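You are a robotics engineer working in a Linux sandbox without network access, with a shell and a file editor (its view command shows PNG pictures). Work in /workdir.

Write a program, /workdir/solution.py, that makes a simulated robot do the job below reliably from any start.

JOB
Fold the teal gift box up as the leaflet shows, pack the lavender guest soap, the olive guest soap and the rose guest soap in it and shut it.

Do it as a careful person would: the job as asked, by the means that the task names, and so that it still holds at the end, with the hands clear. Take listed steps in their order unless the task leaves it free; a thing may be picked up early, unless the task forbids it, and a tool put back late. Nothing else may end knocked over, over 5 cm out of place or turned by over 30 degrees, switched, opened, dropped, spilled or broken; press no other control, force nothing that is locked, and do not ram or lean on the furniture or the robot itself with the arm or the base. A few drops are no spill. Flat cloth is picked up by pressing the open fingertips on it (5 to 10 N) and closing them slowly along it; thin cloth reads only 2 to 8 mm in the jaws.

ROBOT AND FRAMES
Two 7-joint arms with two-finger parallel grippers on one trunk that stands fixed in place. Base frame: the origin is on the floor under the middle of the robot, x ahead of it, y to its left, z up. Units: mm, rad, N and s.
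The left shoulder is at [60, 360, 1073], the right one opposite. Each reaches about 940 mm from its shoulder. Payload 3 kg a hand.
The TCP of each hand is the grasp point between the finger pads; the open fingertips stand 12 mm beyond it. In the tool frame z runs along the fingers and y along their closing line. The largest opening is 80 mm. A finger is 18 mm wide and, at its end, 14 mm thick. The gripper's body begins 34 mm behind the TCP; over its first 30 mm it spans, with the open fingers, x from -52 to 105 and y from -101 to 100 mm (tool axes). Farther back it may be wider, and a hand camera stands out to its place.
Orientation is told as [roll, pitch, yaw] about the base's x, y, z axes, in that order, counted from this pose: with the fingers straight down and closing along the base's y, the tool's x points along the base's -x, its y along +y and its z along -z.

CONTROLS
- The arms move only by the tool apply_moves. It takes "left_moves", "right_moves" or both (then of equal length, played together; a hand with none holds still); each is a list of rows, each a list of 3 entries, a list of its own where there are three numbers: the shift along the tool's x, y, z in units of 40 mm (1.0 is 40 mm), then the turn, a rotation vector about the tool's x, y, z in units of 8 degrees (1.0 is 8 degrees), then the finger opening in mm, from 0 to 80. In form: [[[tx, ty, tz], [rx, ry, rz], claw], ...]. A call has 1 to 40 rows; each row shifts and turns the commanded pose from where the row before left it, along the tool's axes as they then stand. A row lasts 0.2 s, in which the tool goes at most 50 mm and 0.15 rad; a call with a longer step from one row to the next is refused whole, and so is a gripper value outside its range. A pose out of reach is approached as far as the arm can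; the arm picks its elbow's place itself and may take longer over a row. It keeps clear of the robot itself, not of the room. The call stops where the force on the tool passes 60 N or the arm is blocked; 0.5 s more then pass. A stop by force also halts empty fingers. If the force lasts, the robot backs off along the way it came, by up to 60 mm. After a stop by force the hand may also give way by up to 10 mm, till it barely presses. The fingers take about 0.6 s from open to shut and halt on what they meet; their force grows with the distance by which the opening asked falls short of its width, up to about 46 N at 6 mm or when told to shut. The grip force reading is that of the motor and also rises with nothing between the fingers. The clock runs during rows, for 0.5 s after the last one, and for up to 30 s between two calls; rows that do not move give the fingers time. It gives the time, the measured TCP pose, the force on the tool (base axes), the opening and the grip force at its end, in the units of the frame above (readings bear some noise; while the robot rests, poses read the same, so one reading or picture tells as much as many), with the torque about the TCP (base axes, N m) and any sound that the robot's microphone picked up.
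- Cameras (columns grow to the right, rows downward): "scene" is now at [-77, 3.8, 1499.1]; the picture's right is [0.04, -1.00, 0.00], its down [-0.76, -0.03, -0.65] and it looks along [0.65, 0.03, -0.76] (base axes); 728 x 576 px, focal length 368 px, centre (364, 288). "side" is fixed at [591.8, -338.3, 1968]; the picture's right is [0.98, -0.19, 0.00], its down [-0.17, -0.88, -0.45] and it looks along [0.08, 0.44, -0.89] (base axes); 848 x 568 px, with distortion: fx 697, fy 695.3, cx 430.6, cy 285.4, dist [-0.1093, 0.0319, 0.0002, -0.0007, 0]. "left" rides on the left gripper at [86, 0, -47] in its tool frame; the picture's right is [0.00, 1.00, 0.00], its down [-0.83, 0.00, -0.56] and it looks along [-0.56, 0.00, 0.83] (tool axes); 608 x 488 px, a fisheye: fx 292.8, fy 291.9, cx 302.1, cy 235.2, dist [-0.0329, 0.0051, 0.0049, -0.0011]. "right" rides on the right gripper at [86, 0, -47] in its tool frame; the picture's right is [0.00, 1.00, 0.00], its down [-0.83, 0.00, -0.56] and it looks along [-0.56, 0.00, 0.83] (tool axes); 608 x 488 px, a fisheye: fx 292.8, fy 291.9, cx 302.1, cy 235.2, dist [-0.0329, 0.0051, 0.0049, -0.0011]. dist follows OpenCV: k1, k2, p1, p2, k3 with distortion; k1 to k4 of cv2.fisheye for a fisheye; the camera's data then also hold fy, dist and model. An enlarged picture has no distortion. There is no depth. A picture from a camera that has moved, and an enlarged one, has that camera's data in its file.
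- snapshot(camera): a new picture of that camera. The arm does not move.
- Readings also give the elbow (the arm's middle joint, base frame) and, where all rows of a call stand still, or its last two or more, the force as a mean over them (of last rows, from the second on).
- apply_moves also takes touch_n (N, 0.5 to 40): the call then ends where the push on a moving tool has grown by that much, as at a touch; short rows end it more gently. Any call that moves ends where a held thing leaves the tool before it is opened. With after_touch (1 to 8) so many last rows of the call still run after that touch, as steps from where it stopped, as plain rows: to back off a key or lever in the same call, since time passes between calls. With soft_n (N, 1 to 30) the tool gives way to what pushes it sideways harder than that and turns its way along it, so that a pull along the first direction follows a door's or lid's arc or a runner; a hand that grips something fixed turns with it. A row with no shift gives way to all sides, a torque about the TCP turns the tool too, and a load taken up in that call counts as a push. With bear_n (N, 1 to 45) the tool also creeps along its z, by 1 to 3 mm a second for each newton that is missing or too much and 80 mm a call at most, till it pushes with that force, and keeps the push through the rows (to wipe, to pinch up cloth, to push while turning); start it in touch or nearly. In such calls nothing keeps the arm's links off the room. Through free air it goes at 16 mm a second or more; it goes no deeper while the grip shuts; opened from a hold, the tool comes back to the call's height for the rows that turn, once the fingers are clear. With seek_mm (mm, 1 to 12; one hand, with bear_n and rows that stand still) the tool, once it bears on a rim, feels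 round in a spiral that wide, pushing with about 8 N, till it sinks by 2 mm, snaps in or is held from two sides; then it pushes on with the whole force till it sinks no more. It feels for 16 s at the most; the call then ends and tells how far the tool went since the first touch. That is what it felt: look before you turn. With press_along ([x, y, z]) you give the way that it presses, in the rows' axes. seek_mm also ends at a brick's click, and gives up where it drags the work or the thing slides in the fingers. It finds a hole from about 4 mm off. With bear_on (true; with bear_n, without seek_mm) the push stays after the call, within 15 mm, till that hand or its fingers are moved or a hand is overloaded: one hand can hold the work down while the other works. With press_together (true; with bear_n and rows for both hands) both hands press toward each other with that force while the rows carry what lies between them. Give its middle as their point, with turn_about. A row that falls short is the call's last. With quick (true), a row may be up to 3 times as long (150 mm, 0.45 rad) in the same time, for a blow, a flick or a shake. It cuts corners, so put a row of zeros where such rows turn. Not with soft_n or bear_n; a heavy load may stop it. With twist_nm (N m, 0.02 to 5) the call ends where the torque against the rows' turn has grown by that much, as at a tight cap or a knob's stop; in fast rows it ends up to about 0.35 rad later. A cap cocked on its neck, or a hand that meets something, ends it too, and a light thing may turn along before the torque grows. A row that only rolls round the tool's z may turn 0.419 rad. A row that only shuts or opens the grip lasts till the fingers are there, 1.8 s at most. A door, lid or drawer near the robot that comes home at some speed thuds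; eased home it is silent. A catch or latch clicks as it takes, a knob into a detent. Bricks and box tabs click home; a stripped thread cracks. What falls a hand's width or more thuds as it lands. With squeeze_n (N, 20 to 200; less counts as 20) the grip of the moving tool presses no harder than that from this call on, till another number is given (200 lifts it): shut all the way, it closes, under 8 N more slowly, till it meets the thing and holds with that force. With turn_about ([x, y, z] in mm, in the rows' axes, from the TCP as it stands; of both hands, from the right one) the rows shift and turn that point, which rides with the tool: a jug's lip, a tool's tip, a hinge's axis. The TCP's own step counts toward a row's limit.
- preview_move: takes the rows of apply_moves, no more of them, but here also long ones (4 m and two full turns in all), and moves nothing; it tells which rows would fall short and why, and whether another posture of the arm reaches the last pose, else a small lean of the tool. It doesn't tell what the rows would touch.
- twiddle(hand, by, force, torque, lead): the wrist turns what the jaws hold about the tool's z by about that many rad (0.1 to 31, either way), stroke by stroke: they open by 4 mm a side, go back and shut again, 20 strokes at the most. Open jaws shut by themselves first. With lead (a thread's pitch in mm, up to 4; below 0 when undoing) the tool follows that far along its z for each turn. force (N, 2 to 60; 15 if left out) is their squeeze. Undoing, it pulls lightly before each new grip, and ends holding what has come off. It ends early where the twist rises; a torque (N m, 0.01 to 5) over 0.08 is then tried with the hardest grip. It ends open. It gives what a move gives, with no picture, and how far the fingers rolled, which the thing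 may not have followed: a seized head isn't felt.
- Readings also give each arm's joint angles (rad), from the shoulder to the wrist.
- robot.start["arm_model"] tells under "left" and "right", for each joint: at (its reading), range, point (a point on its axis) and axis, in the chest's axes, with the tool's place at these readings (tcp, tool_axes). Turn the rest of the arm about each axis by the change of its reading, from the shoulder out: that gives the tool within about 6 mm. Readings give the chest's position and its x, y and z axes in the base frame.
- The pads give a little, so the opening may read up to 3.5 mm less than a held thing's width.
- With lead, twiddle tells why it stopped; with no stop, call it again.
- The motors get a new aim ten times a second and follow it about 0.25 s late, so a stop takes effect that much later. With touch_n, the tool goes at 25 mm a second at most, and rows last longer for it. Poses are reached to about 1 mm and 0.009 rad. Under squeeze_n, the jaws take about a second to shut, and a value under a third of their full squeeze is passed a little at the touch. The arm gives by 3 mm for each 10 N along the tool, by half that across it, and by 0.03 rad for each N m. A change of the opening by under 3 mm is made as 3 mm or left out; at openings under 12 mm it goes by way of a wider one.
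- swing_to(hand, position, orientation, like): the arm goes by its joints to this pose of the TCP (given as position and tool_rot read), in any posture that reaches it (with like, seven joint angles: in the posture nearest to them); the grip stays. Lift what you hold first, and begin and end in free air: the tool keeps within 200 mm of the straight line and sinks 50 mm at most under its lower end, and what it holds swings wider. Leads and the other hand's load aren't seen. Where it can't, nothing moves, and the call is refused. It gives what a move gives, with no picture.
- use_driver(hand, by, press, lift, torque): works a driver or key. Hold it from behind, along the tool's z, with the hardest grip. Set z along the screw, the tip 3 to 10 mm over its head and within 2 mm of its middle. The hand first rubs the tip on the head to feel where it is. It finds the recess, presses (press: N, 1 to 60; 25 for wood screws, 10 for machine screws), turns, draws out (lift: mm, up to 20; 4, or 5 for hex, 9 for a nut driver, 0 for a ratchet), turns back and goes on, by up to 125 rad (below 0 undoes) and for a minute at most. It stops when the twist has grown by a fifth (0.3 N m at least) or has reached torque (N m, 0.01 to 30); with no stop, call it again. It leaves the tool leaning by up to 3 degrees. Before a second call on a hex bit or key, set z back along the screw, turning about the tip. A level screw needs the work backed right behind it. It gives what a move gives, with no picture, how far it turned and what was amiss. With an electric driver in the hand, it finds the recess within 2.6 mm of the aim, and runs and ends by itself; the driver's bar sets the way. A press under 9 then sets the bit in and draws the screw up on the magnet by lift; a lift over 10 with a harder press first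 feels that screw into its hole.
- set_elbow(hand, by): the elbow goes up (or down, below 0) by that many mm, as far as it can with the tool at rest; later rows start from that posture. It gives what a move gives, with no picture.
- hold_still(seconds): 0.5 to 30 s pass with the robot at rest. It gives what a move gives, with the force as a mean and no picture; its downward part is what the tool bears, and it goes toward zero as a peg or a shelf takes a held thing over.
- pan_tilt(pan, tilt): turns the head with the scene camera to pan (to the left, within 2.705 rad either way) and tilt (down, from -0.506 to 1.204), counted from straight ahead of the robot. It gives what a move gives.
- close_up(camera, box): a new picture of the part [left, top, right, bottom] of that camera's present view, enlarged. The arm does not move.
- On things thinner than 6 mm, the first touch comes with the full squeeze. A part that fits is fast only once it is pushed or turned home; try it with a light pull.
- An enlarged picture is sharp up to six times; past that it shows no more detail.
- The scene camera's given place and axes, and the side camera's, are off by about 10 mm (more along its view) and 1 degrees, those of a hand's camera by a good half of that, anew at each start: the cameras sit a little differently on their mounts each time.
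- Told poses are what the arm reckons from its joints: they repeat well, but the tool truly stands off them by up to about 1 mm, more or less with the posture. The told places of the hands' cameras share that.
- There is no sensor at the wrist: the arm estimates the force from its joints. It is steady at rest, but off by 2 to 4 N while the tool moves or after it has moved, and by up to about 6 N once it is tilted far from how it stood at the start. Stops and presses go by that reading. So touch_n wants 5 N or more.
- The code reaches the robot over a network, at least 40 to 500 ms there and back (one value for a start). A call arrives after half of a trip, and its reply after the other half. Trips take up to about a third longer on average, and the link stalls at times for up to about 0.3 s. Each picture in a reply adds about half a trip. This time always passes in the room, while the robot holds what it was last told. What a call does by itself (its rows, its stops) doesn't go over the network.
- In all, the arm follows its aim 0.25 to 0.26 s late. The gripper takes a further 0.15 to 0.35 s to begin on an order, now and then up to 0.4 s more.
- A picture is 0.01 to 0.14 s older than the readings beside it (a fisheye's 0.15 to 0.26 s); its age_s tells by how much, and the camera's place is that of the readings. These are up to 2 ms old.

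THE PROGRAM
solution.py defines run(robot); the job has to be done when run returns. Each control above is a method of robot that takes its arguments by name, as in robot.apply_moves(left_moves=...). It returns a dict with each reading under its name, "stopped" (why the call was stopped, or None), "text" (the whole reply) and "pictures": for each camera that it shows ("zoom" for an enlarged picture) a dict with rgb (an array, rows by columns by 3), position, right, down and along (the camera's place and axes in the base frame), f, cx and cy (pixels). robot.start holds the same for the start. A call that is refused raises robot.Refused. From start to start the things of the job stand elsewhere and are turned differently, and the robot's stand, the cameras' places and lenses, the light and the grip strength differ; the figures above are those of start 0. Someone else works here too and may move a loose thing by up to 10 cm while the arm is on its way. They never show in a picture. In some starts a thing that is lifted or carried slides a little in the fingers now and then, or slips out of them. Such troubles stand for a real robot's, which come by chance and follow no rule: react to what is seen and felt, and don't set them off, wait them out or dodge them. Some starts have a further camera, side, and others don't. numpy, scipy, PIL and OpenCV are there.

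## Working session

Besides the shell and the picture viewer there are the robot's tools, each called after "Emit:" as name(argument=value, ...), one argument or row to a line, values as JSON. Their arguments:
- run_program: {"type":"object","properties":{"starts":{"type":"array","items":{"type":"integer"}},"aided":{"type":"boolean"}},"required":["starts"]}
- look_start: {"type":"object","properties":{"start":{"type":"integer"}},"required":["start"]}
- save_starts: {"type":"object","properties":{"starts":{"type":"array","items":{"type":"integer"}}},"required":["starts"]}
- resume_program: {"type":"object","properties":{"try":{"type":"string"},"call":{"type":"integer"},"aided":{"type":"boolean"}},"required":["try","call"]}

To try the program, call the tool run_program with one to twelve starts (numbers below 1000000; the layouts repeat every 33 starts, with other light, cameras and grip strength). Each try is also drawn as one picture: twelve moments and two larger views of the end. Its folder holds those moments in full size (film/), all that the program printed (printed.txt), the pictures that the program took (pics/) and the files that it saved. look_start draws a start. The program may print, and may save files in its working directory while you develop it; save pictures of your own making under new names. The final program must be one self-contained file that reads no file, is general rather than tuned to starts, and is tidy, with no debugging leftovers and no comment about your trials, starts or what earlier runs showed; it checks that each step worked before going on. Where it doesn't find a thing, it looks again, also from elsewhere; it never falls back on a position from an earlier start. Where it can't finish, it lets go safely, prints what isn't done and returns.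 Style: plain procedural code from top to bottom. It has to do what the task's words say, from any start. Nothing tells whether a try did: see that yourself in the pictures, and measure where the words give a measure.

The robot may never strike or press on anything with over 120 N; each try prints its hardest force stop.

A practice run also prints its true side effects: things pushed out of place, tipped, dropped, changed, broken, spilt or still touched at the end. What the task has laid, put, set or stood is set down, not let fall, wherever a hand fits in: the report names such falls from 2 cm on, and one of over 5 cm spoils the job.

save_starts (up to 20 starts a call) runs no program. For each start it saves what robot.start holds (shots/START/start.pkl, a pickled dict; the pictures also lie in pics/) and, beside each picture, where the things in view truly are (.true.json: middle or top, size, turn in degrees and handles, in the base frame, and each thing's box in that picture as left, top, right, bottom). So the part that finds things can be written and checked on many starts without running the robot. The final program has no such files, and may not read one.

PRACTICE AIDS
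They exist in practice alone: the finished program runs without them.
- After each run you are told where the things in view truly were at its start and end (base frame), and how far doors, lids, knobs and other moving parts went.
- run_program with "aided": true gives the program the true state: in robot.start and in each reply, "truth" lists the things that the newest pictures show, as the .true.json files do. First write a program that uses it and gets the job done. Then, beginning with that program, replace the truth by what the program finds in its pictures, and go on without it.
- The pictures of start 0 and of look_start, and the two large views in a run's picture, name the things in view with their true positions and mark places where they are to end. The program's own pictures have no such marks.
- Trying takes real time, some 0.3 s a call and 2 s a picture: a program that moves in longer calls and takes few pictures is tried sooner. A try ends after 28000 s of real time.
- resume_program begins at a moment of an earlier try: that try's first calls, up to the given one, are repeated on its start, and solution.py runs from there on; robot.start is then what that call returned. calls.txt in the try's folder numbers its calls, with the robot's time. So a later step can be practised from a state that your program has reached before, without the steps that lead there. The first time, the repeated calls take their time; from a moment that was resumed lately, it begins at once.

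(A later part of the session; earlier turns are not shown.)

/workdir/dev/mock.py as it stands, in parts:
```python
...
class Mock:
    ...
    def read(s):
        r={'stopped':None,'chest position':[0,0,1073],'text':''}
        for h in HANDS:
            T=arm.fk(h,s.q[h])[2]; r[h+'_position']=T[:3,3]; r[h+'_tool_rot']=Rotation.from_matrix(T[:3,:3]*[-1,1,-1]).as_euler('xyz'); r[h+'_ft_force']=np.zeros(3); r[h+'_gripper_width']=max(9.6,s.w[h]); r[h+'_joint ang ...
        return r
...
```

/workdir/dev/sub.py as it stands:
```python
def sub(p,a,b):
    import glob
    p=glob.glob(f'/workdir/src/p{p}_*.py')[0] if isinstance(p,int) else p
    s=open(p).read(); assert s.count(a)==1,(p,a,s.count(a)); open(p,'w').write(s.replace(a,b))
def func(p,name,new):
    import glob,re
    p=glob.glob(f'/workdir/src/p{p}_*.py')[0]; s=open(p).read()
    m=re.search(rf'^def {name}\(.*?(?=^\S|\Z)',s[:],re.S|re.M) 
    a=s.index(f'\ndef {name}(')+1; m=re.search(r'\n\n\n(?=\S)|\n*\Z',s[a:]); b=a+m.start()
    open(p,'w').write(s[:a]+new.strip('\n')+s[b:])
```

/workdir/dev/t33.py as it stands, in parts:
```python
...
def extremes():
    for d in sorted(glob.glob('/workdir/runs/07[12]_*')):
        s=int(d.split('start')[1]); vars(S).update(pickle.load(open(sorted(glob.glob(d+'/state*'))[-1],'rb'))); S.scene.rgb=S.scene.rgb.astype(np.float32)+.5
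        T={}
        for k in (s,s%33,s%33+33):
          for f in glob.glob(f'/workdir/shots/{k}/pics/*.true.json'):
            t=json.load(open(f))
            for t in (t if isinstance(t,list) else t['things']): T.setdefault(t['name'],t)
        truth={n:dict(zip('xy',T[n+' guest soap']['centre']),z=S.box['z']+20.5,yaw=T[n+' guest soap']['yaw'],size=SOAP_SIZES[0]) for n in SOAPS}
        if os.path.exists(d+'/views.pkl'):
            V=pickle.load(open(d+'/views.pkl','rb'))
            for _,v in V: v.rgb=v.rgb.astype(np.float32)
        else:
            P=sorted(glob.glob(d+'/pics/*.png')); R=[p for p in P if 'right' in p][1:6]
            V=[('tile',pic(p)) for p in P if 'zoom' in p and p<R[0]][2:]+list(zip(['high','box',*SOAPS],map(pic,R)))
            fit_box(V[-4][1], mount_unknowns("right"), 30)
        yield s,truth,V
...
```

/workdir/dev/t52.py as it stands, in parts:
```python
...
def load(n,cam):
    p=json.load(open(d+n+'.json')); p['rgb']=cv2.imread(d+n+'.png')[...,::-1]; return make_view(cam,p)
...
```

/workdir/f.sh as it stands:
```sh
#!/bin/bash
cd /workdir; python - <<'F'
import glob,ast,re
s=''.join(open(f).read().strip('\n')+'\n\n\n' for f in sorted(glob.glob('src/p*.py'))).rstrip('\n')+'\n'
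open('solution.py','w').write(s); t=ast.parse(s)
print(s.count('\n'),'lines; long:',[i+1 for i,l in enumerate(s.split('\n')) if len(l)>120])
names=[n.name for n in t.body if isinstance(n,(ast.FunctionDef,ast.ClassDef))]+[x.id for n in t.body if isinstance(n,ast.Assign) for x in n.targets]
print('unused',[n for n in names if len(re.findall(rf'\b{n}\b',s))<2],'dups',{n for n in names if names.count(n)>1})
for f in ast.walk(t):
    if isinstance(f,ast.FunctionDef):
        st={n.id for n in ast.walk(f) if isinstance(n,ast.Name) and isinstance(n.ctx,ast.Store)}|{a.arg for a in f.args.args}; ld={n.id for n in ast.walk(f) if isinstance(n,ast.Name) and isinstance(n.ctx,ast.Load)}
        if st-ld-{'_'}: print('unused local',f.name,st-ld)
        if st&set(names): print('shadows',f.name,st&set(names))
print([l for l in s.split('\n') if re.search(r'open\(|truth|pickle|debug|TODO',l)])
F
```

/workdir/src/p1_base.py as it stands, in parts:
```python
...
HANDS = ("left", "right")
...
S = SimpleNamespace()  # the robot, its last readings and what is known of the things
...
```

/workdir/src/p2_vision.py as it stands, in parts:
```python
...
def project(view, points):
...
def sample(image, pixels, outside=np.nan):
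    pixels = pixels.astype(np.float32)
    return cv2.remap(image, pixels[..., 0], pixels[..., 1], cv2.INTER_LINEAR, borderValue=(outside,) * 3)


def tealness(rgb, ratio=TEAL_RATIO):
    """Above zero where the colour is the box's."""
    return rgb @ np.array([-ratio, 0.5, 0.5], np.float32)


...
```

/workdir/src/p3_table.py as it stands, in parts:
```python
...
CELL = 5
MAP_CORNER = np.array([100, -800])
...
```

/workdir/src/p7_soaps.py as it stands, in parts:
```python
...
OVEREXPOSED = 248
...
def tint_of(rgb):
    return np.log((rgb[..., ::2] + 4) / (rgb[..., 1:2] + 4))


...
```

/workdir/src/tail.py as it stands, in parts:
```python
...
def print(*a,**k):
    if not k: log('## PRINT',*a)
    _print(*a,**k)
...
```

View /tmp/a.png

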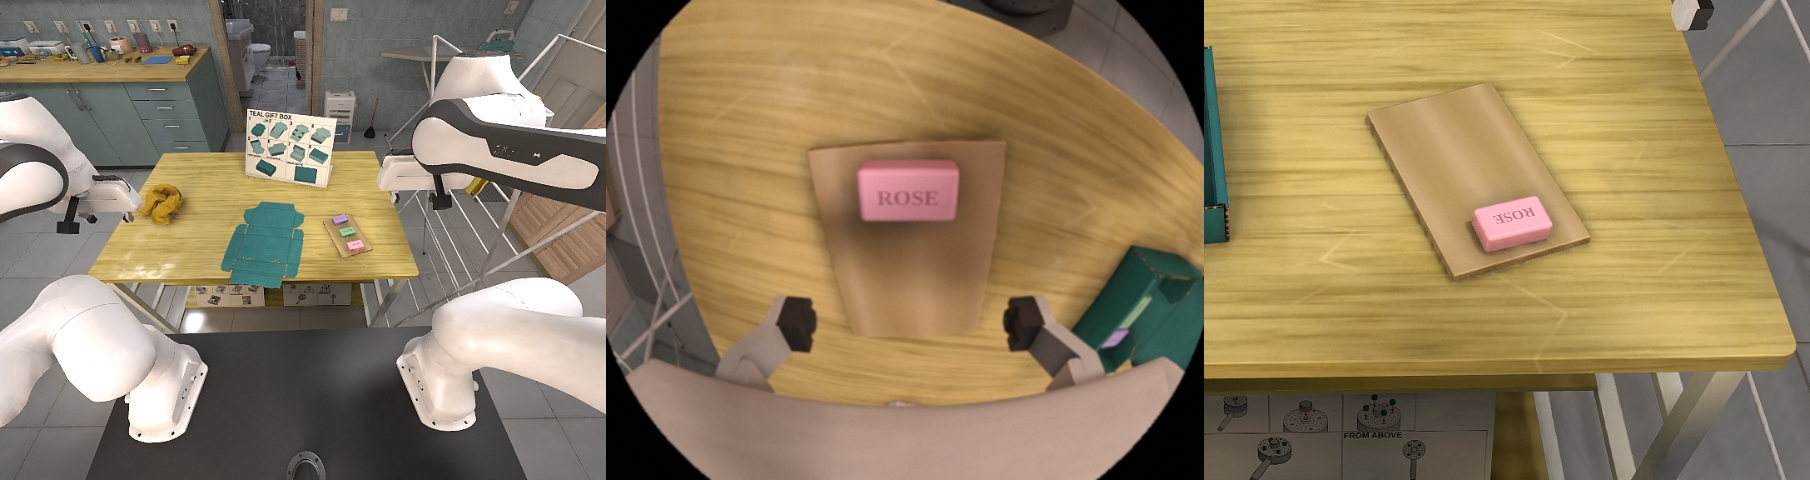

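```bash
cd /workdir && cat src/p2_vision.py
```

```text
# ---------------------------------------------------------------- seeing

TEAL_RATIO = 1.42  # the box's green and blue are over this many times its red


def make_view(camera, picture):
    pose = frame(picture["position"])
    pose[:3, :3] = np.column_stack([picture["right"], picture["down"], picture["along"]])
    rgb = cv2.GaussianBlur(picture["rgb"].astype(np.float32), (0, 0), 0.8)
    return SimpleNamespace(camera=camera, pose=pose, rgb=rgb, fisheye=picture.get("dist"),
                           focal=np.array([picture["f"], picture.get("fy", picture["f"])]),
                           centre=np.array([picture["cx"], picture["cy"]]) - 0.5)


def snapshot(camera):
    return make_view(camera, S.robot.snapshot(camera=camera)["pictures"][camera])


def close_up(points, margin):
    """An enlarged view from the scene camera round these points."""
    pixels = project(S.scene, points)
    margin = margin / scale(S.scene, points).mean()
    size = S.scene.rgb.shape[1::-1]
    box = np.clip([pixels.min(0) - margin, pixels.max(0) + margin], 0, size).astype(int)
    return make_view("scene", S.robot.close_up(camera="scene", box=box.ravel().tolist())["pictures"]["zoom"])


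def camera_pose(view):
    mount = S.mount[view.camera]
    return view.pose @ frame(mount[:3], mount[3:])


def project(view, points):
    local = carried(np.linalg.inv(camera_pose(view)), points)
    across, depth = local[..., :2], local[..., 2:]
    if view.fisheye is None:
        return view.centre + view.focal * across / np.maximum(depth, 1)
    radius = length(across)[..., None] + 1e-9
    angle = np.arctan2(radius, depth)
    return view.centre + view.focal * across / radius * angle * np.polyval([*view.fisheye[::-1], 1], angle ** 2)


def seen_at(view, pixel, z):
    """The point at this height that a pixel shows."""
    across = (pixel - view.centre) / view.focal
    if view.fisheye is not None:
        angles = np.linspace(0, 1.5, 100)
        angle = np.interp(length(across), angles * np.polyval([*view.fisheye[::-1], 1], angles ** 2), angles)
        across = across * np.tan(angle) / (length(across) + 1e-9)
    eye = camera_pose(view)
    ray = eye[:3, :3] @ [*across, 1]
    return eye[:3, 3] + ray * (eye[2, 3] - z) / max(-ray[2], 0.05)


def scale(view, points):
    """The mm that a pixel spans at these points."""
    return length(points - view.pose[:3, 3]) / view.focal[0]


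def sample(image, pixels, outside=np.nan):
    pixels = pixels.astype(np.float32)
    return cv2.remap(image, pixels[..., 0], pixels[..., 1], cv2.INTER_LINEAR, borderValue=(outside,) * 3)


def tealness(rgb, ratio=TEAL_RATIO):
    """Above zero where the colour is the box's."""
    return rgb @ np.array([-ratio, 0.5, 0.5], np.float32)


def silhouette(view, faces):
    mask = np.zeros(view.rgb.shape[:2], np.float32)
    corners = np.round(project(view, np.vstack(faces)) * 8).astype(np.int32)
    for outline in np.split(corners, np.cumsum([len(face) for face in faces])[:-1]):
        cv2.fillPoly(mask, [outline], 1, shift=3)
    return mask


def in_sight(view, faces):
    """Whether a face, or each of several, is turned to the camera."""
    normals = np.cross(faces, np.roll(faces, -1, -2)).sum(-2)
    return (normals * (view.pose[:3, 3] - faces[..., 0, :])).sum(-1) > 0


def rim_faces(top, bottom):
    """The faces that join a top face to a bottom face."""
    return np.stack([np.roll(bottom[::-1], 1, 0), bottom[::-1], top, np.roll(top, 1, 0)], 1)


def middle_of(block):
    return np.array([block[key] for key in "xyz"])


def block_faces(block):
    """The faces of a soap or of the shut box, the top one first."""
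    pose = frame(middle_of(block), block["yaw"] * UP)
    half = np.array(block["size"]) / 2 - 0.7  # its edges are rounded
    ring = np.array([(1, -1, 0), (1, 1, 0), (-1, 1, 0), (-1, -1, 0)])
    top, bottom = carried(pose, (ring + UP) * half), carried(pose, (ring[::-1] - UP) * half)
    return [top, bottom, *rim_faces(top, bottom)]


def match_outline(view, field, shape, reach):
    """Pairs points on a shape's outline with the nearest places where the field falls through zero.

    Gives a function that tells how far each pair is apart, and the share of the outline that was found.
    """
    faces = shape()
    corners = np.vstack(faces)
    blends, first = [], 0
    for face in faces:
        if in_sight(view, face):
            for k in range(len(face)):
                a, b = first + k, first + (k + 1) % len(face)
                count = int(length(corners[a] - corners[b]) / 4)
                blends += [(a, b, (j + 0.5) / count) for j in range(count)]
        first += len(face)
    a, b, part = (np.array(column) for column in zip(*blends))
    points = corners[a] + (corners[b] - corners[a]) * part[:, None]
    pixels, size = project(view, points), scale(view, points)
    along = project(view, points + (corners[b] - corners[a]) / 100) - pixels
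    normals = along[:, ::-1] * [-1, 1] / length(along)[:, None]

    def across(image, offsets):
        return sample(image, pixels[:, None] + (normals / size[:, None])[:, None] * offsets[:, None])

    on_outline = across(silhouette(view, faces), np.array([2.5, 6.0])).max(1) < 0.5
    if shape is box_faces:  # the card's cut edges are brown, and hide the outline where they lie before it
        rims = np.vstack([rim_faces(*pair) for pair in zip(faces[::2], faces[1::2])])
        on_outline &= across(silhouette(view, rims[in_sight(view, rims)]), np.array([-1.0, -3.0])).max(1) < 0.5
    offsets = np.linspace(-reach, reach, 41)
    profile = across(field, offsets)
    falls = (profile[:, :-1] > 0) & (profile[:, 1:] <= 0)
    found = np.flatnonzero(on_outline & falls.any(1))
    if len(found) == 0:
        return lambda: np.zeros(0), 0.0
    nearest = np.where(falls, abs(offsets[:-1]), np.inf).argmin(1)[found]
    # The edge itself lies at the middle of the field's fall.
    nearby = np.linspace(-4, 4, 17) * size[found, None] + offsets[nearest, None]
    profile = sample(field, pixels[found, None] + (normals / size[:, None])[found, None] * nearby[..., None], 0)
    fall = np.maximum(-np.diff(profile), 1e-3) ** 2
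    seen = (fall * (nearby[:, 1:] + nearby[:, :-1]) / 2).sum(1) / fall.sum(1)

    def misses():
        now = np.vstack(shape())
        moved = project(view, now[a] + (now[b] - now[a]) * part[:, None]) - pixels
        return ((moved * normals).sum(1) * size)[found] - seen

    return misses, len(found) / max(1, on_outline.sum())


def adjust(unknowns, measures, tolerance):
    """Changes the unknowns, each (holder, key, spread), till the measures are least, heeding no outliers."""
    guess = np.array([holder[key] for holder, key, _ in unknowns], float)
    stiffness = np.array([spread ** -2.0 for _, _, spread in unknowns])

    def misses(values):
        for (holder, key, _), value in zip(unknowns, values):
            holder[key] = value
        return np.concatenate([measure() for measure in measures])

    values = guess
    miss = misses(values)
    slopes = np.array([(misses(values + nudge) - miss) / 0.05 for nudge in 0.05 * np.eye(len(guess))])
    for _ in range(4):
        weighted = slopes / (1 + (miss / tolerance) ** 2)
        values = values - np.linalg.solve(weighted @ slopes.T + np.diag(stiffness),
                                          weighted @ miss + stiffness * (values - guess))
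        miss = misses(values)


def fit(view, field, shape, unknowns, reach):
    """Fits a shape to a view, and gives the share of its outline that then agrees with the picture."""
    for width in np.geomspace(reach, 3, 7):
        adjust(unknowns, [match_outline(view, field, shape, width)[0]], width / 3)
    return match_outline(view, field, shape, 2.5)[1]


def best_of(trials):
    return max(trials, key=lambda trial: trial[0])


def place_unknowns(thing):
    return [(thing, "x", 50), (thing, "y", 50), (thing, "yaw", 20)]


def overlap(view, faces, patch):
    mask = silhouette(view, faces) > 0
    return (mask & patch).sum() / max(1, (mask | patch).sum())


def search_box(view, know_height):
    """Lays the box, as it is folded now, on the teal patch of a view that is most like it."""
    teal = cv2.morphologyEx((tealness(view.rgb) > 0).astype(np.uint8), cv2.MORPH_CLOSE, np.ones((3, 3)))
    cv2.fillPoly(teal, cv2.findContours(teal, cv2.RETR_EXTERNAL, cv2.CHAIN_APPROX_SIMPLE)[0], 1)
    _, labels, stats, centres = cv2.connectedComponentsWithStats(teal)
    before, eye = dict(S.box), view.pose[2, 3]
    best = (0, before)
    for label in 1 + np.argsort(-stats[1:, cv2.CC_STAT_AREA])[:3]:
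        if length(seen_at(view, centres[label], before["z"])[:2]) > 1200:
            continue
        for yaw in range(-180, 180, 8):
            S.box.update(zip("xy", seen_at(view, centres[label], before["z"])), z=before["z"], yaw=yaw)
            for _ in range(3):
                drawn = cv2.moments(silhouette(view, box_faces()), True)
                if drawn["m00"] == 0:
                    break
                middle = seen_at(view, np.array([drawn["m10"], drawn["m01"]]) / drawn["m00"], S.box["z"])
                if not know_height:
                    too_large = np.sqrt(drawn["m00"] / stats[label, cv2.CC_STAT_AREA])
                    S.box["z"] = eye - np.clip((eye - S.box["z"]) * too_large, 450, 1100)
                for key, change in zip("xy", seen_at(view, centres[label], S.box["z"]) - middle):
                    S.box[key] += change
            best = best_of([best, (overlap(view, box_faces(), labels == label), dict(S.box))])
    S.box.update(best[1] if best[0] > 0.7 else before)
    return best[0] > 0.7
```

```bash
cd /workdir && cat > dev/t55.py <<'E'
exec(open('dev/t52.py').read().split("ims=[]")[0])
view=load('505_right','right')
bare = MAP_CORNER + CELL * np.argwhere((S.inside > 30) & (S.room > 60))[::5, ::-1]
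bare = np.insert(bare.astype(float), 2, S.box["z"], -1)
table = np.vstack([sample(each.rgb, project(each, bare)[None], 0) for each in (view, S.scene)])
clear = ((table.min(-1) > 30) & (table.max(-1) < OVEREXPOSED) & (tealness(table) < 0)).all(0)
print(len(bare),clear.sum(),np.median(tint_of(table[:,clear]),1))
ims=[]
for v in (view,S.scene):
    im=v.rgb.astype(np.uint8).copy()
    for p,c in zip(project(v,bare),clear):
        if np.isfinite(p).all() and abs(p).max()<2000: cv2.circle(im,tuple(int(x) for x in p),1,(0,0,255) if c else (255,0,0),-1)
    ims.append(cv2.resize(im,(int(im.shape[1]*560/im.shape[0]),560)))
cv2.imwrite('/tmp/a.png',np.hstack(ims)[...,::-1])
E
python dev/t55.py
```

```text
4218 2662 [[ 0.18 -0.11]
 [ 0.14 -0.52]]
```

View /tmp/a.png

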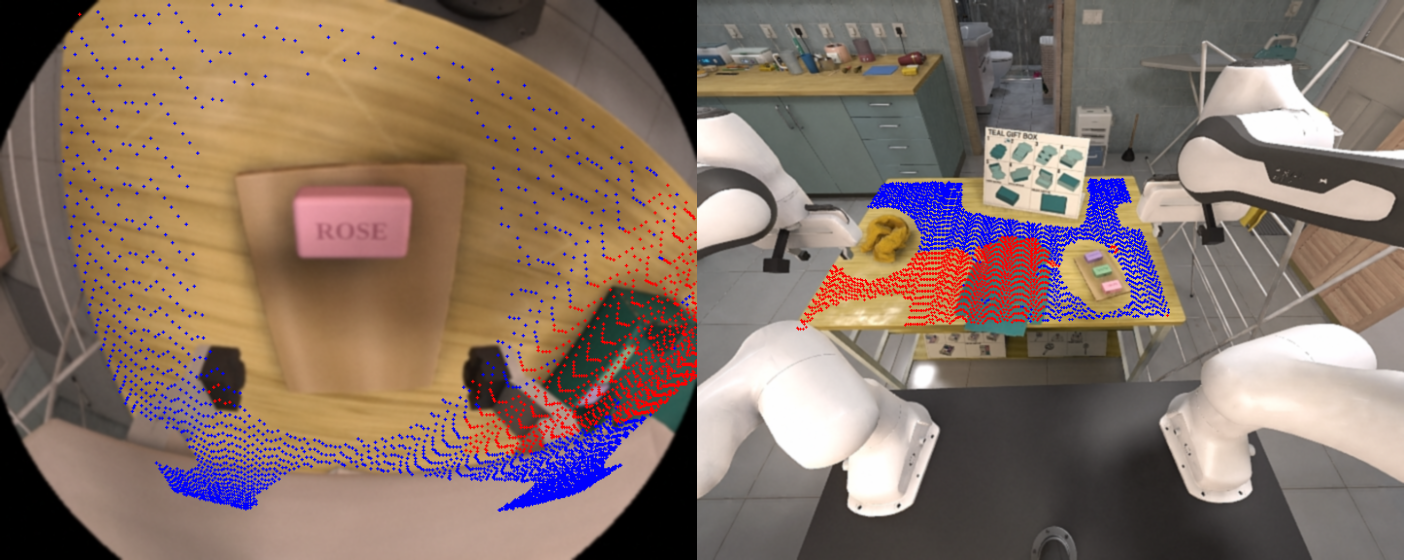

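```bash
cd /workdir && python dev/t36.py 1.0 2>&1 | tail -30 > /tmp/before1.txt & cd /workdir && python dev/t36.py 1.3 2>&1 | tail -40 > /tmp/before2.txt; wait; cd /workdir; cat > /tmp/e.py <<'E'
exec(open('dev/sub.py').read())
sub(7,'''    bare = np.insert(bare.astype(float), 2, S.box["z"], -1)
''','''    bare = np.insert(bare.astype(float), 2, S.box["z"], -1)
    if view.camera in HANDS:  # the hand hides the lower part of its camera's picture
        bare = bare[project(view, bare)[:, 1] < 0.62 * len(view.rgb)]
''')
E
python /tmp/e.py; python dev/t52.py 2>&1; grep -v '^[0-9]' /tmp/before1.txt /tmp/before2.txt; grep -n "camera" src/p[34]*.py | head -30
```

```text
[ WARN:0@1.792] global loadsave.cpp:1063 imwrite_ Unsupported depth image for selected encoder is fallbacked to CV_8U.
505_right cast [ 0.1  -0.02] own [0.31 0.08] soap [0.3  0.08] board [ 0.16 -0.32] [ 0.2  -0.33] [ 0.14 -0.24] table [ 0.12 -0.41] palm [ 0.07 -0.07]
{'x': np.float64(471.06201707988197), 'y': np.float64(-205.94570087088564), 'z': np.float64(745.755113009388), 'yaw': np.float64(104.21198160591331), 'size': (60, 36, 21), 'blue': np.float32(0.05440391)}
523_right cast [ 0.1  -0.02] own [0.31 0.08] soap [0.3  0.08] board [ 0.16 -0.33] [ 0.2  -0.33] [ 0.14 -0.25] table [ 0.12 -0.41] palm [ 0.07 -0.07]
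{'x': np.float64(470.60103935618235), 'y': np.float64(-206.84979840484772), 'z': np.float64(745.5130213715703), 'yaw': np.float64(104.3732420603227), 'size': (60, 36, 21), 'blue': np.float32(0.05525846)}
536_right cast [ 0.1  -0.02] own [0.31 0.08] soap [0.31 0.08] board [ 0.16 -0.33] [ 0.2  -0.33] [ 0.14 -0.24] table [ 0.13 -0.41] palm [ 0.08 -0.07]
{'x': np.float64(471.1666244224842), 'y': np.float64(-205.98392327258279), 'z': np.float64(745.7377421939576), 'yaw': np.float64(104.29330961095039), 'size': (60, 36, 21), 'blue': np.float32(0.05409898)}
550_right cast [ 0.1  -0.02] own [0.31 0.08] soap [0.31 0.08] board [ 0.16 -0.33] [ 0.2  -0.33] [ 0.14 -0.24] table [ 0.12 -0.41] palm [ 0.07 -0.07]
{'x': np.float64(471.02843445765706), 'y': np.float64(-205.90583703604906), 'z': np.float64(745.6742772481008), 'yaw': np.float64(104.2706122031023), 'size': (60, 36, 21), 'blue': np.float32(0.053592242)}
/tmp/before1.txt:none 375 olive olive True None
/tmp/before1.txt:FALSE 377 high lavender True [ 599.9 -297.5  752.9]
/tmp/before1.txt:FALSE 377 high olive True [ 521.8 -285.8  756.8]
/tmp/before1.txt:FALSE 377 high rose True [ 599.9 -297.5  752.9]
/tmp/before1.txt:FALSE 377 box lavender True [ 584.2 -310.1  812.5]
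/tmp/before1.txt:FALSE 377 box olive True [ 656.  -316.3  817.2]
/tmp/before1.txt:FALSE 377 box rose True [ 728.6 -322.5  822.8]
/tmp/before1.txt:FALSE 377 lavender lavender True [ 725.5 -289.4  815.6]
/tmp/before1.txt:none 377 olive olive True None
/tmp/before1.txt:off [  3.7 -17.6  -9.5] (60, 36, 21) 404 box lavender True [ 685.7 -258.6  760. ]
/tmp/before1.txt:none 404 lavender lavender True None
/tmp/before1.txt:FALSE 404 olive olive True [ 673.6 -243.6  757.9]
/tmp/before1.txt:off [  2.3 -18.1  -9.6] (60, 36, 21) 404 rose rose True [ 698.3 -116.1  759.9]
/tmp/before1.txt:none 433 high lavender True None
/tmp/before1.txt:off [  1.  -21.1 -12.5] (60, 36, 21) 433 high olive True [817.  -98.1 742.3]
/tmp/before1.txt:FALSE 433 lavender lavender True [597.9 168.3 699.3]
/tmp/before1.txt:FALSE 450 high lavender True [667.   30.3 758.4]
/tmp/before1.txt:FALSE 450 high olive True [681.6 -40.  715.5]
/tmp/before1.txt:FALSE 450 high rose True [667.   30.3 758.4]
/tmp/before1.txt:off [ 10.1 -24.9  -1.4] (60, 36, 21) 450 box rose True [663.1  35.1 760. ]
/tmp/before1.txt:FALSE 450 lavender lavender True [664.   35.9 758.7]
/tmp/before1.txt:tile 118 [1.5 0.1 0.7] [6.  7.5 2. ]
/tmp/before1.txt:box 29 [8.1 5.6 0.8] [26.9 24.3  8.5]
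/tmp/before1.txt:near 36 [2.8 2.3 0.3] [18.2 21.6  1.2]
/tmp/before1.txt:high 44 [5.4 4.4 0.5] [21.2 12.5  2.3]
/tmp/before2.txt:FALSE 375 high lavender True [ 707.  -192.   781.8]
/tmp/before2.txt:none 375 high olive True None
/tmp/before2.txt:FALSE 375 high rose True [ 707.  -192.   781.8]
/tmp/before2.txt:off [-17.3  14.3  16.9] (60, 36, 21) 375 box lavender True [852.7 -96.7 781.1]
/tmp/before2.txt:FALSE 375 box olive True [ 780.6 -104.2  783.3]
/tmp/before2.txt:FALSE 375 box rose True [ 707.1 -111.9  784.8]
/tmp/before2.txt:none 375 lavender lavender True None
/tmp/before2.txt:FALSE 375 olive olive True [ 767.1 -234.   717.7]
/tmp/before2.txt:FALSE 377 high olive True [ 521.1 -283.8  758.5]
/tmp/before2.txt:none 377 high rose True None
/tmp/before2.txt:FALSE 377 box lavender True [ 584.1 -310.1  812.6]
/tmp/before2.txt:FALSE 377 box olive True [ 656.2 -316.3  817. ]
/tmp/before2.txt:FALSE 377 box rose True [ 727.7 -322.5  823.2]
/tmp/before2.txt:FALSE 377 lavender lavender True [ 725.4 -289.4  815.6]
/tmp/before2.txt:none 377 olive olive True None
/tmp/before2.txt:none 404 tile olive True None
/tmp/before2.txt:none 404 tile olive True None
/tmp/before2.txt:off [  3.7 -17.7  -9.4] (60, 36, 21) 404 box lavender True [ 685.7 -258.7  760.1]
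/tmp/before2.txt:none 404 lavender lavender True None
/tmp/before2.txt:FALSE 404 olive olive True [ 673.6 -243.5  757.7]
/tmp/before2.txt:none 404 rose rose True None
/tmp/before2.txt:none 433 high lavender True None
/tmp/before2.txt:none 433 high rose True None
/tmp/before2.txt:off [5.4 8.4 1.1] (60, 21, 36) 433 box rose True [751.4 -86.6 755.9]
/tmp/before2.txt:FALSE 433 lavender lavender True [599.2 167.7 700.4]
/tmp/before2.txt:FALSE 450 high lavender True [666.6  30.6 758.7]
/tmp/before2.txt:FALSE 450 high olive True [680.6 -39.1 716.8]
/tmp/before2.txt:FALSE 450 high rose True [666.6  30.6 758.7]
/tmp/before2.txt:off [ 10.1 -25.   -1.4] (60, 36, 21) 450 box rose True [663.1  35.  760. ]
/tmp/before2.txt:FALSE 450 lavender lavender True [664.   35.9 758.7]
/tmp/before2.txt:tile 105 [1.5 0.1 0.7] [6.  7.5 3.5]
/tmp/before2.txt:box 29 [8.5 5.9 0.8] [27.  24.3  8.7]
/tmp/before2.txt:near 34 [2.3 2.2 0.2] [ 9.  21.7  0.7]
/tmp/before2.txt:high 41 [5.2 4.3 0.5] [18.9 17.8  1.9]
src/p4_look.py:3:def mount_unknowns(camera):
src/p4_look.py:4:    return [(S.mount[camera], k, 10 if k < 3 else 1) for k in range(6)]
src/p4_look.py:25:    """A view of a point on the table from the hand's camera."""
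src/p4_look.py:114:def align_scene_camera():
src/p4_look.py:115:    """Corrects the scene camera's place so that it shows the box where the left hand's camera did."""
src/p4_look.py:123:    """Finds the flat blank, feels the table's height, and uses the blank to correct the cameras' places."""
src/p4_look.py:124:    S.mount = {camera: np.zeros(6) for camera in ("scene", *HANDS)}
src/p4_look.py:129:    if not any(search_box(view, view.camera != "scene") for view in views_of_the_table()):
src/p4_look.py:149:    if (min(share for _, share in matches) < 0.5 or not align_scene_camera()
```

```bash
cd /workdir && diff -r src src_bak_113; cmp solution.py final_113.py && echo same; cat dev/t24.py | head -30; cat src/p4_look.py
```

```text
diff -r src/p7_soaps.py src_bak_113/p7_soaps.py
28,29d27
<     if view.camera in HANDS:  # the hand hides the lower part of its camera's picture
<         bare = bare[project(view, bare)[:, 1] < 0.62 * len(view.rgb)]
same
exec(open('/workdir/dev/ld.py').read())
import json,os
def pic(path):
    d=json.load(open(path[:-3]+'json')); d['rgb']=cv2.imread(path)[...,::-1]; cam=os.path.basename(path)[4:-4]
    return make_view('scene' if cam=='zoom' else cam,d)
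def draw(v):
    im=v.rgb.astype(np.uint8).copy()
    cv2.drawContours(im,cv2.findContours((tealness(v.rgb)>0).astype(np.uint8),cv2.RETR_LIST,cv2.CHAIN_APPROX_NONE)[0],-1,(255,0,0))
    for f in box_faces()[::2]: cv2.polylines(im,[np.round(project(v,np.linspace(f,np.roll(f,-1,0),8).transpose(1,0,2).reshape(-1,3))).astype(np.int32)],True,(255,255,0))
    return im
if __name__=='__main__':
    fresh(); S.box.update(x=673,y=318,z=744.5,yaw=-162)
    V=[pic(f'/workdir/runs/061_start72/pics/{n}.png') for n in ('009_zoom','021_left','023_left','026_left')]
    mosaic([draw(v) for v in V],2,640)
# ---------------------------------------------------------------- finding the box

def mount_unknowns(camera):
    return [(S.mount[camera], k, 10 if k < 3 else 1) for k in range(6)]


def box_field(view):
    """A view's tealness, with allowance for a warm colour cast on the box."""
    colours = view.rgb[(silhouette(view, box_faces()) > 0) & (tealness(view.rgb, 1.3) > 5)]
    if len(colours) < 2000:
        return tealness(view.rgb)
    red, green, blue = np.median(colours, 0)
    return tealness(view.rgb, min(TEAL_RATIO, 0.75 * (green + blue) / 2 / (red + 1)))


def fit_box(view, unknowns, reach):
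    return fit(view, box_field(view), box_faces, unknowns, reach)


def box_close_up():
    return close_up(np.vstack(box_faces()), 60)


def view_from_above(hand, point, aside=0, turn=0, height=185):
    """A view of a point on the table from the hand's camera."""
    out = point[:2] - SHOULDER[hand]
    heading = heading_of(out) + 180
    out = out + (85 * toward(heading + turn) + aside * toward(heading + 90))[:2]
    place = SHOULDER[hand] + out * np.clip(length(out), 330, 740) / length(out)
    viewpoint = spot((*place, S.box["z"] + height), attitude(heading + turn), 80, within=np.eye(4))
    travel(hand, viewpoint, elbow_out=False)
    return snapshot(hand)


def views_of_the_table():
    """One view after another, for as long as something is not found."""
    S.scene = snapshot("scene")
    yield S.scene
    for hand, x, y in (("right", 560, -200), ("left", 650, 50), ("left", 600, 350)):
        yield view_from_above(hand, np.array([x, y]), height=230)
        park(hand)


def read_creases(view, panels):
    """Finds how far these panels are folded, up to the angles given, and gives the share of the outline seen."""
    teal = box_field(view) > 0
    for name, most in 3 * list(panels.items()):
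        scores = {}
        for S.box[name] in np.linspace(0, most, 19):
            scores[S.box[name]] = overlap(view, box_faces(), teal) + S.box[name] / 20000
        S.box[name] = max(scores, key=scores.get)
    return fit_box(view, place_unknowns(S.box) + [(S.box, name, 1) for name in panels], 8)


def expect(angles):
    """Notes how far panels are about to be folded, for the next look to check."""
    S.box.update(angles)
    S.unchecked.update(angles)


def half_folded():
    return {name: angle / 2 for name, angle in S.unchecked.items() if name in PANELS}


def match_box():
    """Tries the box as expected, a little out of place and half folded. Gives the best share seen and that box."""
    park(*HANDS)
    before, view, trials = dict(S.box), box_close_up(), []
    panels = {name: angle for name, angle in S.unchecked.items() if name in PANELS}
    stances = (0, 1) if "tipped" in S.unchecked else [S.box["tipped"]]
    for shape, tipped, reach in product(({}, half_folded()), stances, (5, 30)):
        S.box.update({**before, **shape}, tipped=tipped)
        fit_box(view, place_unknowns(S.box), reach)
        trials.append((read_creases(view, panels) - 0.03 * bool(shape), dict(S.box)))
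    S.box.update(before)
    return best_of(trials)


def look():
    """Finds where the box is now, and how far the panels that were last worked on are folded."""
    if 0 < S.box["back wall"] < BACK_BEND + 3 and not S.box["tipped"]:
        S.unchecked.setdefault("back wall", BACK_BEND)  # it sags under the open lid's weight
    before, sprung = dict(S.box), {**S.box, **half_folded()}
    trials = [(0.65, None), match_box()]
    if best_of(trials)[0] < 0.78:
        loose = {name: before[name] for name in PANELS if before[name] not in (0, 90)}
        if before["tipped"]:
            loose.pop("back wall", None)
        if before["back wall"]:
            loose["tipped"] = 1
        S.unchecked = {**loose, **S.unchecked}
        trials.append(match_box())
        for view in views_of_the_table():
            for shape in (before, sprung):
                S.box.update(shape)
                trials += [match_box()] if search_box(view, True) else []
            if best_of(trials)[1]:
                break
    found = best_of(trials)[1]
    S.box.update(found or before)
    if not found:
        raise Stuck("the box is not to be seen as it should be")
    S.unchecked = {}


def box_has_moved():
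    """Whether the box has left its known place, as far as that shows with an arm over it."""
    view = box_close_up()
    field = box_field(view)
    astray = (field > 0) & (silhouette(view, box_faces()) == 0)
    return astray.sum() > 0.05 * (field > 0).sum() and match_outline(view, field, box_faces, 4)[1] < 0.3


def align_scene_camera():
    """Corrects the scene camera's place so that it shows the box where the left hand's camera did."""
    park(*HANDS)
    view = box_close_up()
    fit_box(view, mount_unknowns("scene")[3:], 45)
    return fit_box(view, mount_unknowns("scene"), 10) > 0.6


def survey():
    """Finds the flat blank, feels the table's height, and uses the blank to correct the cameras' places."""
    S.mount = {camera: np.zeros(6) for camera in ("scene", *HANDS)}
    for hand in HANDS:
        out = tool(hand)[:2, 3] - SHOULDER[hand]
        go(hand, (frame((*(out * (340 / length(out) - 1)), 0)) @ tool(hand), 80))
    park(*HANDS)
    if not any(search_box(view, view.camera != "scene") for view in views_of_the_table()):
        raise Stuck("the flat box is nowhere to be seen")
    park(*HANDS)
    first_view = box_close_up()
    fit_box(first_view, place_unknowns(S.box) + [(S.box, "z", 50)], 15)
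    middle = carried(ground_frame(), BALANCE)
    travel("left", spot(middle + 70 * UP, attitude(180), 0, within=np.eye(4)))
    touch_down("left", 120, step=4)
    first_touch = where("left")[2]
    rise("left", first_touch + 8)
    touch_down("left", 30, step=1)
    if abs(where("left")[2] - first_touch) > 1.5:
        raise Stuck("two touches on the flat box do not agree")
    S.box["z"] += where("left")[2] - CARD - TOUCH_GAP

    views = [view_from_above("left", middle, aside, turn) for aside, turn in ((100, 50), (-100, 50), (0, -110))]
    fit_box(views[2], place_unknowns(S.box), 45)
    for width in np.geomspace(25, 3, 8):
        matches = [match_outline(view, box_field(view), box_faces, width) for view in views]
        adjust(place_unknowns(S.box) + mount_unknowns("left"), [misses for misses, _ in matches], width / 3)
    if (min(share for _, share in matches) < 0.5 or not align_scene_camera()
            or match_outline(first_view, box_field(first_view), box_faces, 8)[1] < 0.6):
        raise Stuck("the views of the flat box do not agree")
    map_table()
```

View /workdir/pics/a1.0.png

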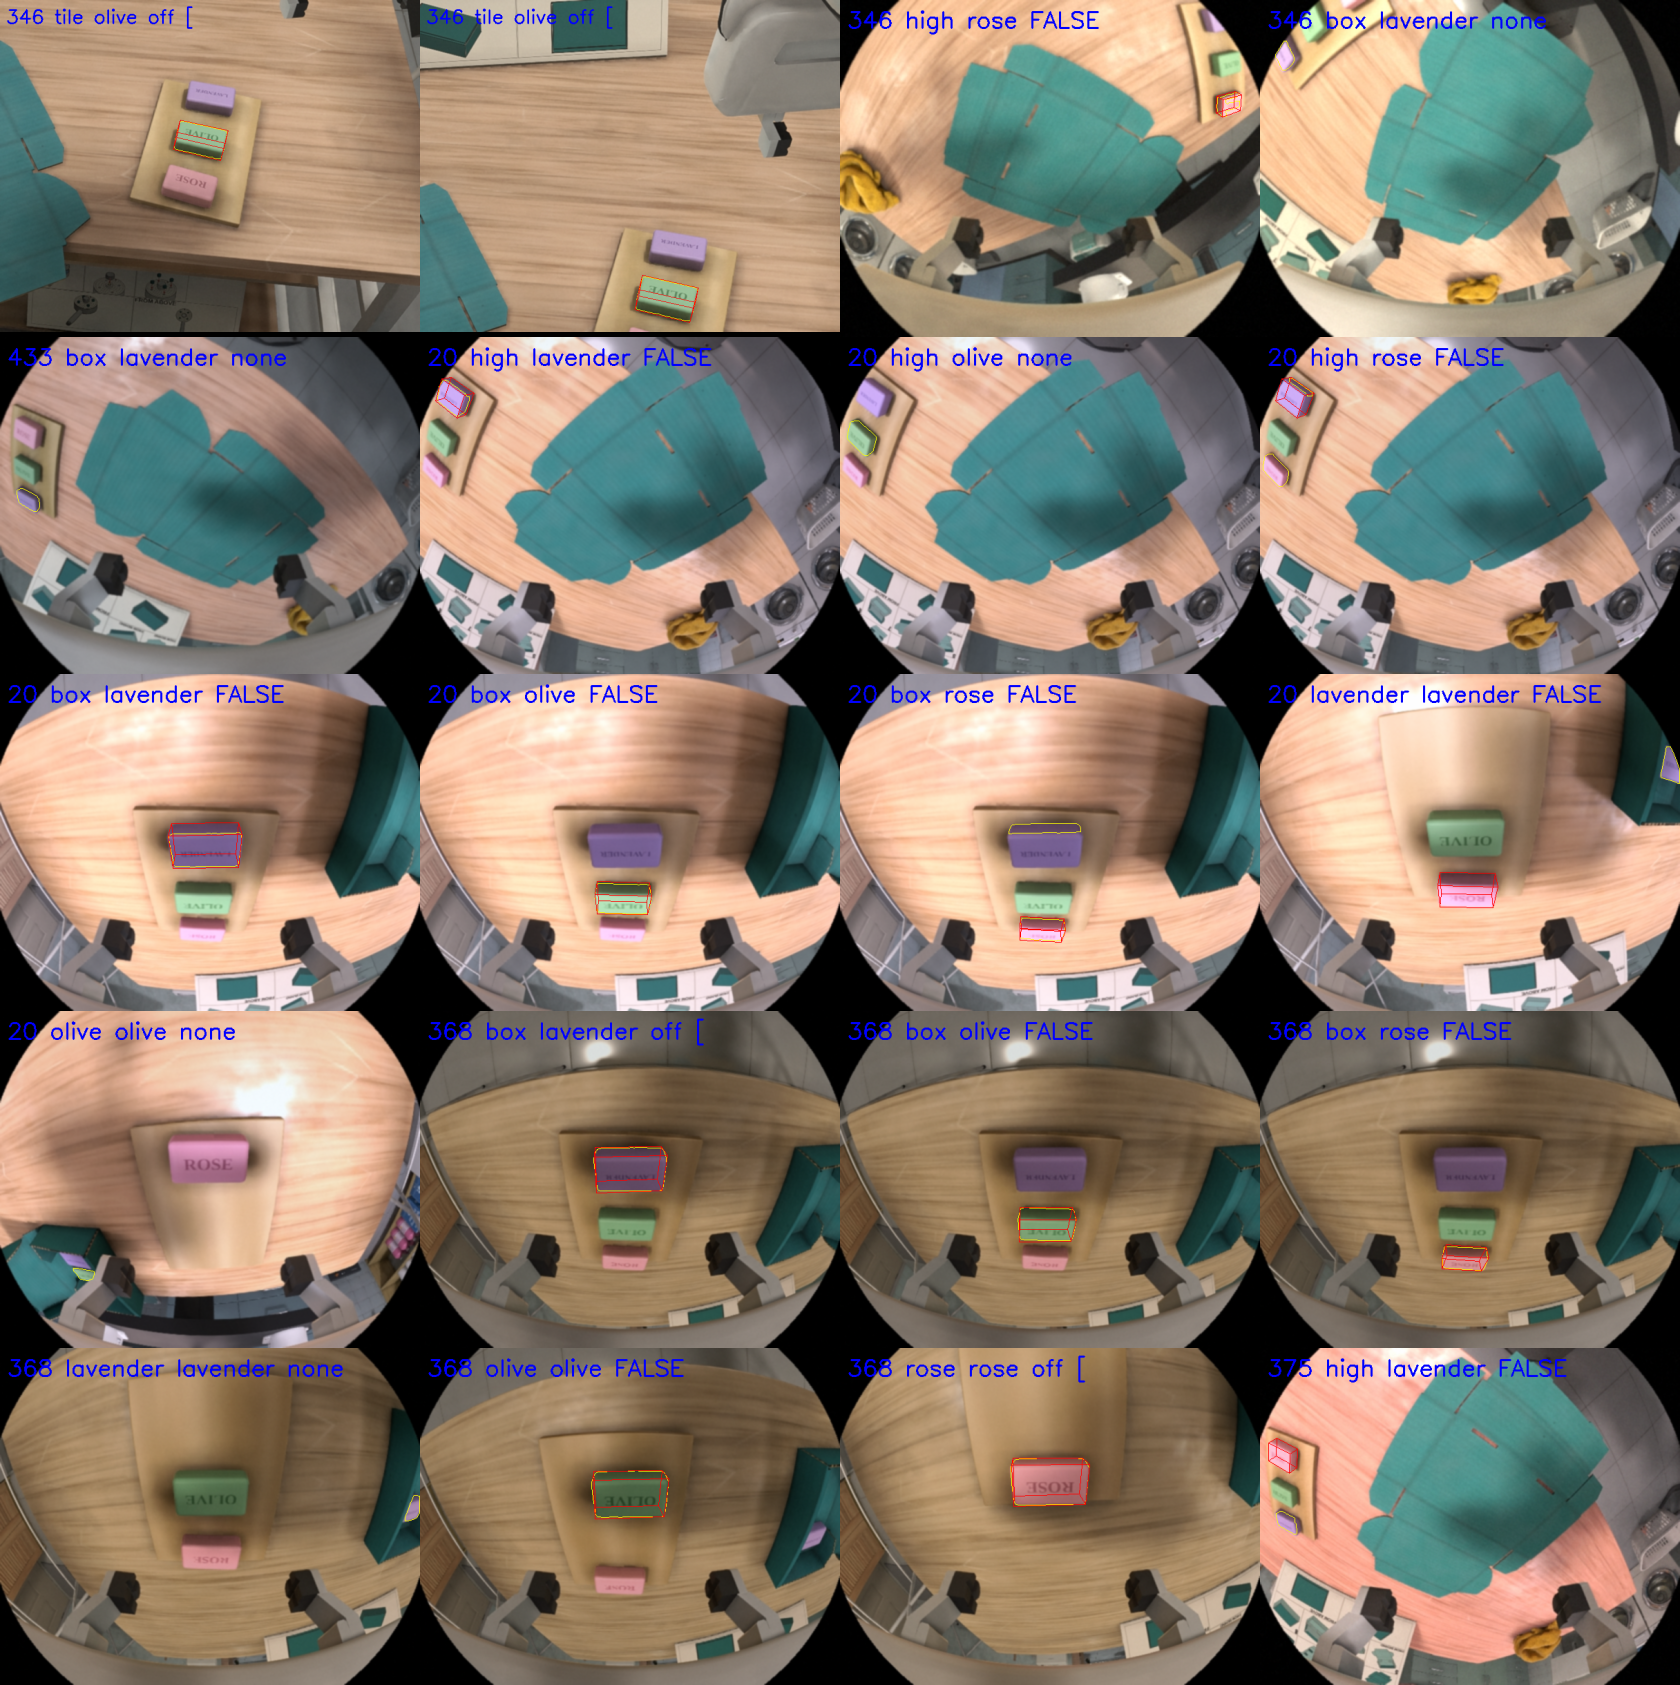

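```bash
cd /workdir && sed -i 's/runs\/07\[12\]_\*/runs\/071_*/' dev/t33.py && cat dev/ld.py | head -20 && for g in 1.0 1.3; do echo "NEW $g"; python dev/t36.py $g 2>&1 | grep -v '^[0-9]'; done; cp src/p7_soaps.py /tmp/p7_new.py; cp src_bak_113/p7_soaps.py src/; for g in 1.0 1.3; do echo "OLD $g"; python dev/t36.py $g 2>&1 | grep -v '^[0-9]'; done; cp /tmp/p7_new.py src/p7_soaps.py; diff -r src src_bak_113
```

```text
import sys,pickle,time,glob; sys.path.append('/workdir')
exec(''.join(open(f).read() for f in sorted(glob.glob('/workdir/src/p*.py'))))
np.set_printoptions(suppress=True,precision=1,linewidth=200)
STARTS=[0,2,3,37,7,9,47,44,18,6]
def fresh():
    S.height_error=dict.fromkeys(HANDS,0)
    S.box=dict.fromkeys([*PANELS,'x','y','yaw','tipped'],0.0); S.box['z']=750; S.mount={c:np.zeros(6) for c in('scene','left','right')}
def data(s): return pickle.load(open(f'/workdir/runs/031_start{s}/data.pkl','rb'))
def mosaic(ims,cols,w,name='/workdir/pics/a.png'):
    ims=[cv2.resize(i,(w,int(i.shape[0]*w/i.shape[1])),interpolation=cv2.INTER_AREA) for i in ims]; h=max(i.shape[0] for i in ims)
    ims=[np.pad(i,((0,h-i.shape[0]),(0,0),(0,0))) for i in ims]; ims+=[ims[0]*0]*(-len(ims)%cols)
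    cv2.imwrite(name,np.vstack([np.hstack(ims[i:i+cols]) for i in range(0,len(ims),cols)])[...,::-1])
NEW 1.0
off [-5.3  2.8  7.5] (60, 21, 36) 346 tile olive True [ 474.7 -236.2  770.7]
off [-5.3  2.8  7.5] (60, 21, 36) 346 tile olive True [ 474.7 -236.2  770.7]
FALSE 346 high rose True [ 386.9 -227.   740.6]
none 346 box lavender True None
none 433 box lavender True None
tile 71 [1.7 0.2 0.7] [6.  7.5 2. ]
box 18 [5.3 4.  0.3] [14.5  8.3  0.7]
near 34 [2.1 1.4 0.2] [3.6 5.2 0.7]
high 39 [4.1 3.7 0.4] [12.3  9.9  1.1]
NEW 1.3
none 20 tile olive True None
none 20 tile olive True None
none 20 box olive True None
off [  8.4 -15.5 -15.9] (60, 36, 21) 344 box olive True [ 638.4 -352.5  743.7]
off [-5.3  2.8  7.5] (60, 21, 36) 346 tile olive True [ 474.7 -236.2  770.7]
off [-5.3  2.8  7.5] (60, 21, 36) 346 tile olive True [ 474.7 -236.2  770.7]
none 346 high lavender True None
none 346 high olive True None
FALSE 346 high rose True [ 388.2 -227.2  740.9]
none 368 tile rose True None
none 368 tile rose True None
none 404 tile olive True None
none 404 tile olive True None
FALSE 404 high olive True [ 749.3 -138.   635.9]
none 433 box lavender True None
tile 65 [1.7 0.2 0.7] [6.  7.5 3.4]
box 18 [6.  4.8 0.3] [17.7 15.9  0.8]
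near 34 [2.  1.4 0.2] [3.6 4.4 0.7]
high 37 [3.8 3.7 0.4] [12.2 11.8  1.5]
OLD 1.0
off [-5.3  2.8  7.5] (60, 21, 36) 346 tile olive True [ 474.7 -236.2  770.7]
off [-5.3  2.8  7.5] (60, 21, 36) 346 tile olive True [ 474.7 -236.2  770.7]
FALSE 346 high rose True [ 386.8 -227.1  740.3]
none 346 box lavender True None
none 433 box lavender True None
tile 71 [1.7 0.2 0.7] [6.  7.5 2. ]
box 18 [5.4 4.1 0.3] [14.7  8.4  0.7]
near 34 [2.2 1.5 0.2] [3.9 5.4 0.7]
high 39 [4.2 3.9 0.4] [12.4 10.   1.1]
OLD 1.3
none 20 tile olive True None
none 20 tile olive True None
none 20 box olive True None
off [  7.5 -14.1 -14.4] (60, 36, 21) 344 box olive True [ 637.5 -351.1  745.2]
off [-5.3  2.8  7.5] (60, 21, 36) 346 tile olive True [ 474.7 -236.2  770.7]
off [-5.3  2.8  7.5] (60, 21, 36) 346 tile olive True [ 474.7 -236.2  770.7]
none 346 high lavender True None
none 346 high olive True None
FALSE 346 high rose True [ 388.2 -227.3  740.9]
off [ 12.9   4.3 -17.8] (60, 36, 21) 346 high olive True [ 492.9 -234.7  745.4]
none 368 tile rose True None
none 368 tile rose True None
none 404 tile olive True None
none 404 tile olive True None
none 404 rose rose True None
none 404 high olive True None
none 433 box lavender True None
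tile 65 [1.7 0.2 0.7] [6.  7.5 3.4]
box 18 [5.9 4.6 0.3] [15.9 14.4  0.7]
near 33 [2.1 1.6 0.2] [3.9 5.3 0.7]
high 37 [4.  4.  0.4] [13.6 17.8  1.6]
diff -r src/p7_soaps.py src_bak_113/p7_soaps.py
28,29d27
<     if view.camera in HANDS:  # the hand hides the lower part of its camera's picture
<         bare = bare[project(view, bare)[:, 1] < 0.62 * len(view.rgb)]
```

```bash
cd /workdir && cp src_bak_113/p7_soaps.py src/ && cat > /tmp/e.py <<'E'
exec(open('dev/sub.py').read())
sub(7,'''(tealness(table) < 0)).all(0)
''','''(tealness(table) < 0)).all(0)
    if view.camera in HANDS:  # the hand hides the lower part of its camera's picture
        clear &= project(view, bare)[:, 1] < 0.62 * len(view.rgb)
''')
E
python /tmp/e.py; python dev/t52.py 2>&1 | cut -c1-110 | tail -8; ./f.sh; diff solution.py final_113.py; cp solution.py final_115.py; cp -r src src_bak_115
```

```text
505_right cast [ 0.1  -0.02] own [0.31 0.08] soap [0.3  0.08] board [ 0.16 -0.32] [ 0.2  -0.33] [ 0.14 -0.24] 
{'x': np.float64(471.06201707988197), 'y': np.float64(-205.94570087088564), 'z': np.float64(745.755113009388),
523_right cast [ 0.1  -0.02] own [0.31 0.08] soap [0.3  0.08] board [ 0.16 -0.33] [ 0.2  -0.33] [ 0.14 -0.25] 
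{'x': np.float64(470.60103935618235), 'y': np.float64(-206.84979840484772), 'z': np.float64(745.5130213715703)
536_right cast [ 0.1  -0.02] own [0.31 0.08] soap [0.31 0.08] board [ 0.16 -0.33] [ 0.2  -0.33] [ 0.14 -0.24] 
{'x': np.float64(471.1666244224842), 'y': np.float64(-205.98392327258279), 'z': np.float64(745.7377421939576),
550_right cast [ 0.1  -0.02] own [0.31 0.08] soap [0.31 0.08] board [ 0.16 -0.33] [ 0.2  -0.33] [ 0.14 -0.24] 
{'x': np.float64(471.02843445765706), 'y': np.float64(-205.90583703604906), 'z': np.float64(745.6742772481008)
1637 lines; long: []
unused ['run'] dups set()
[]
1323,1324d1322
<     if view.camera in HANDS:  # the hand hides the lower part of its camera's picture
<         clear &= project(view, bare)[:, 1] < 0.62 * len(view.rgb)
```

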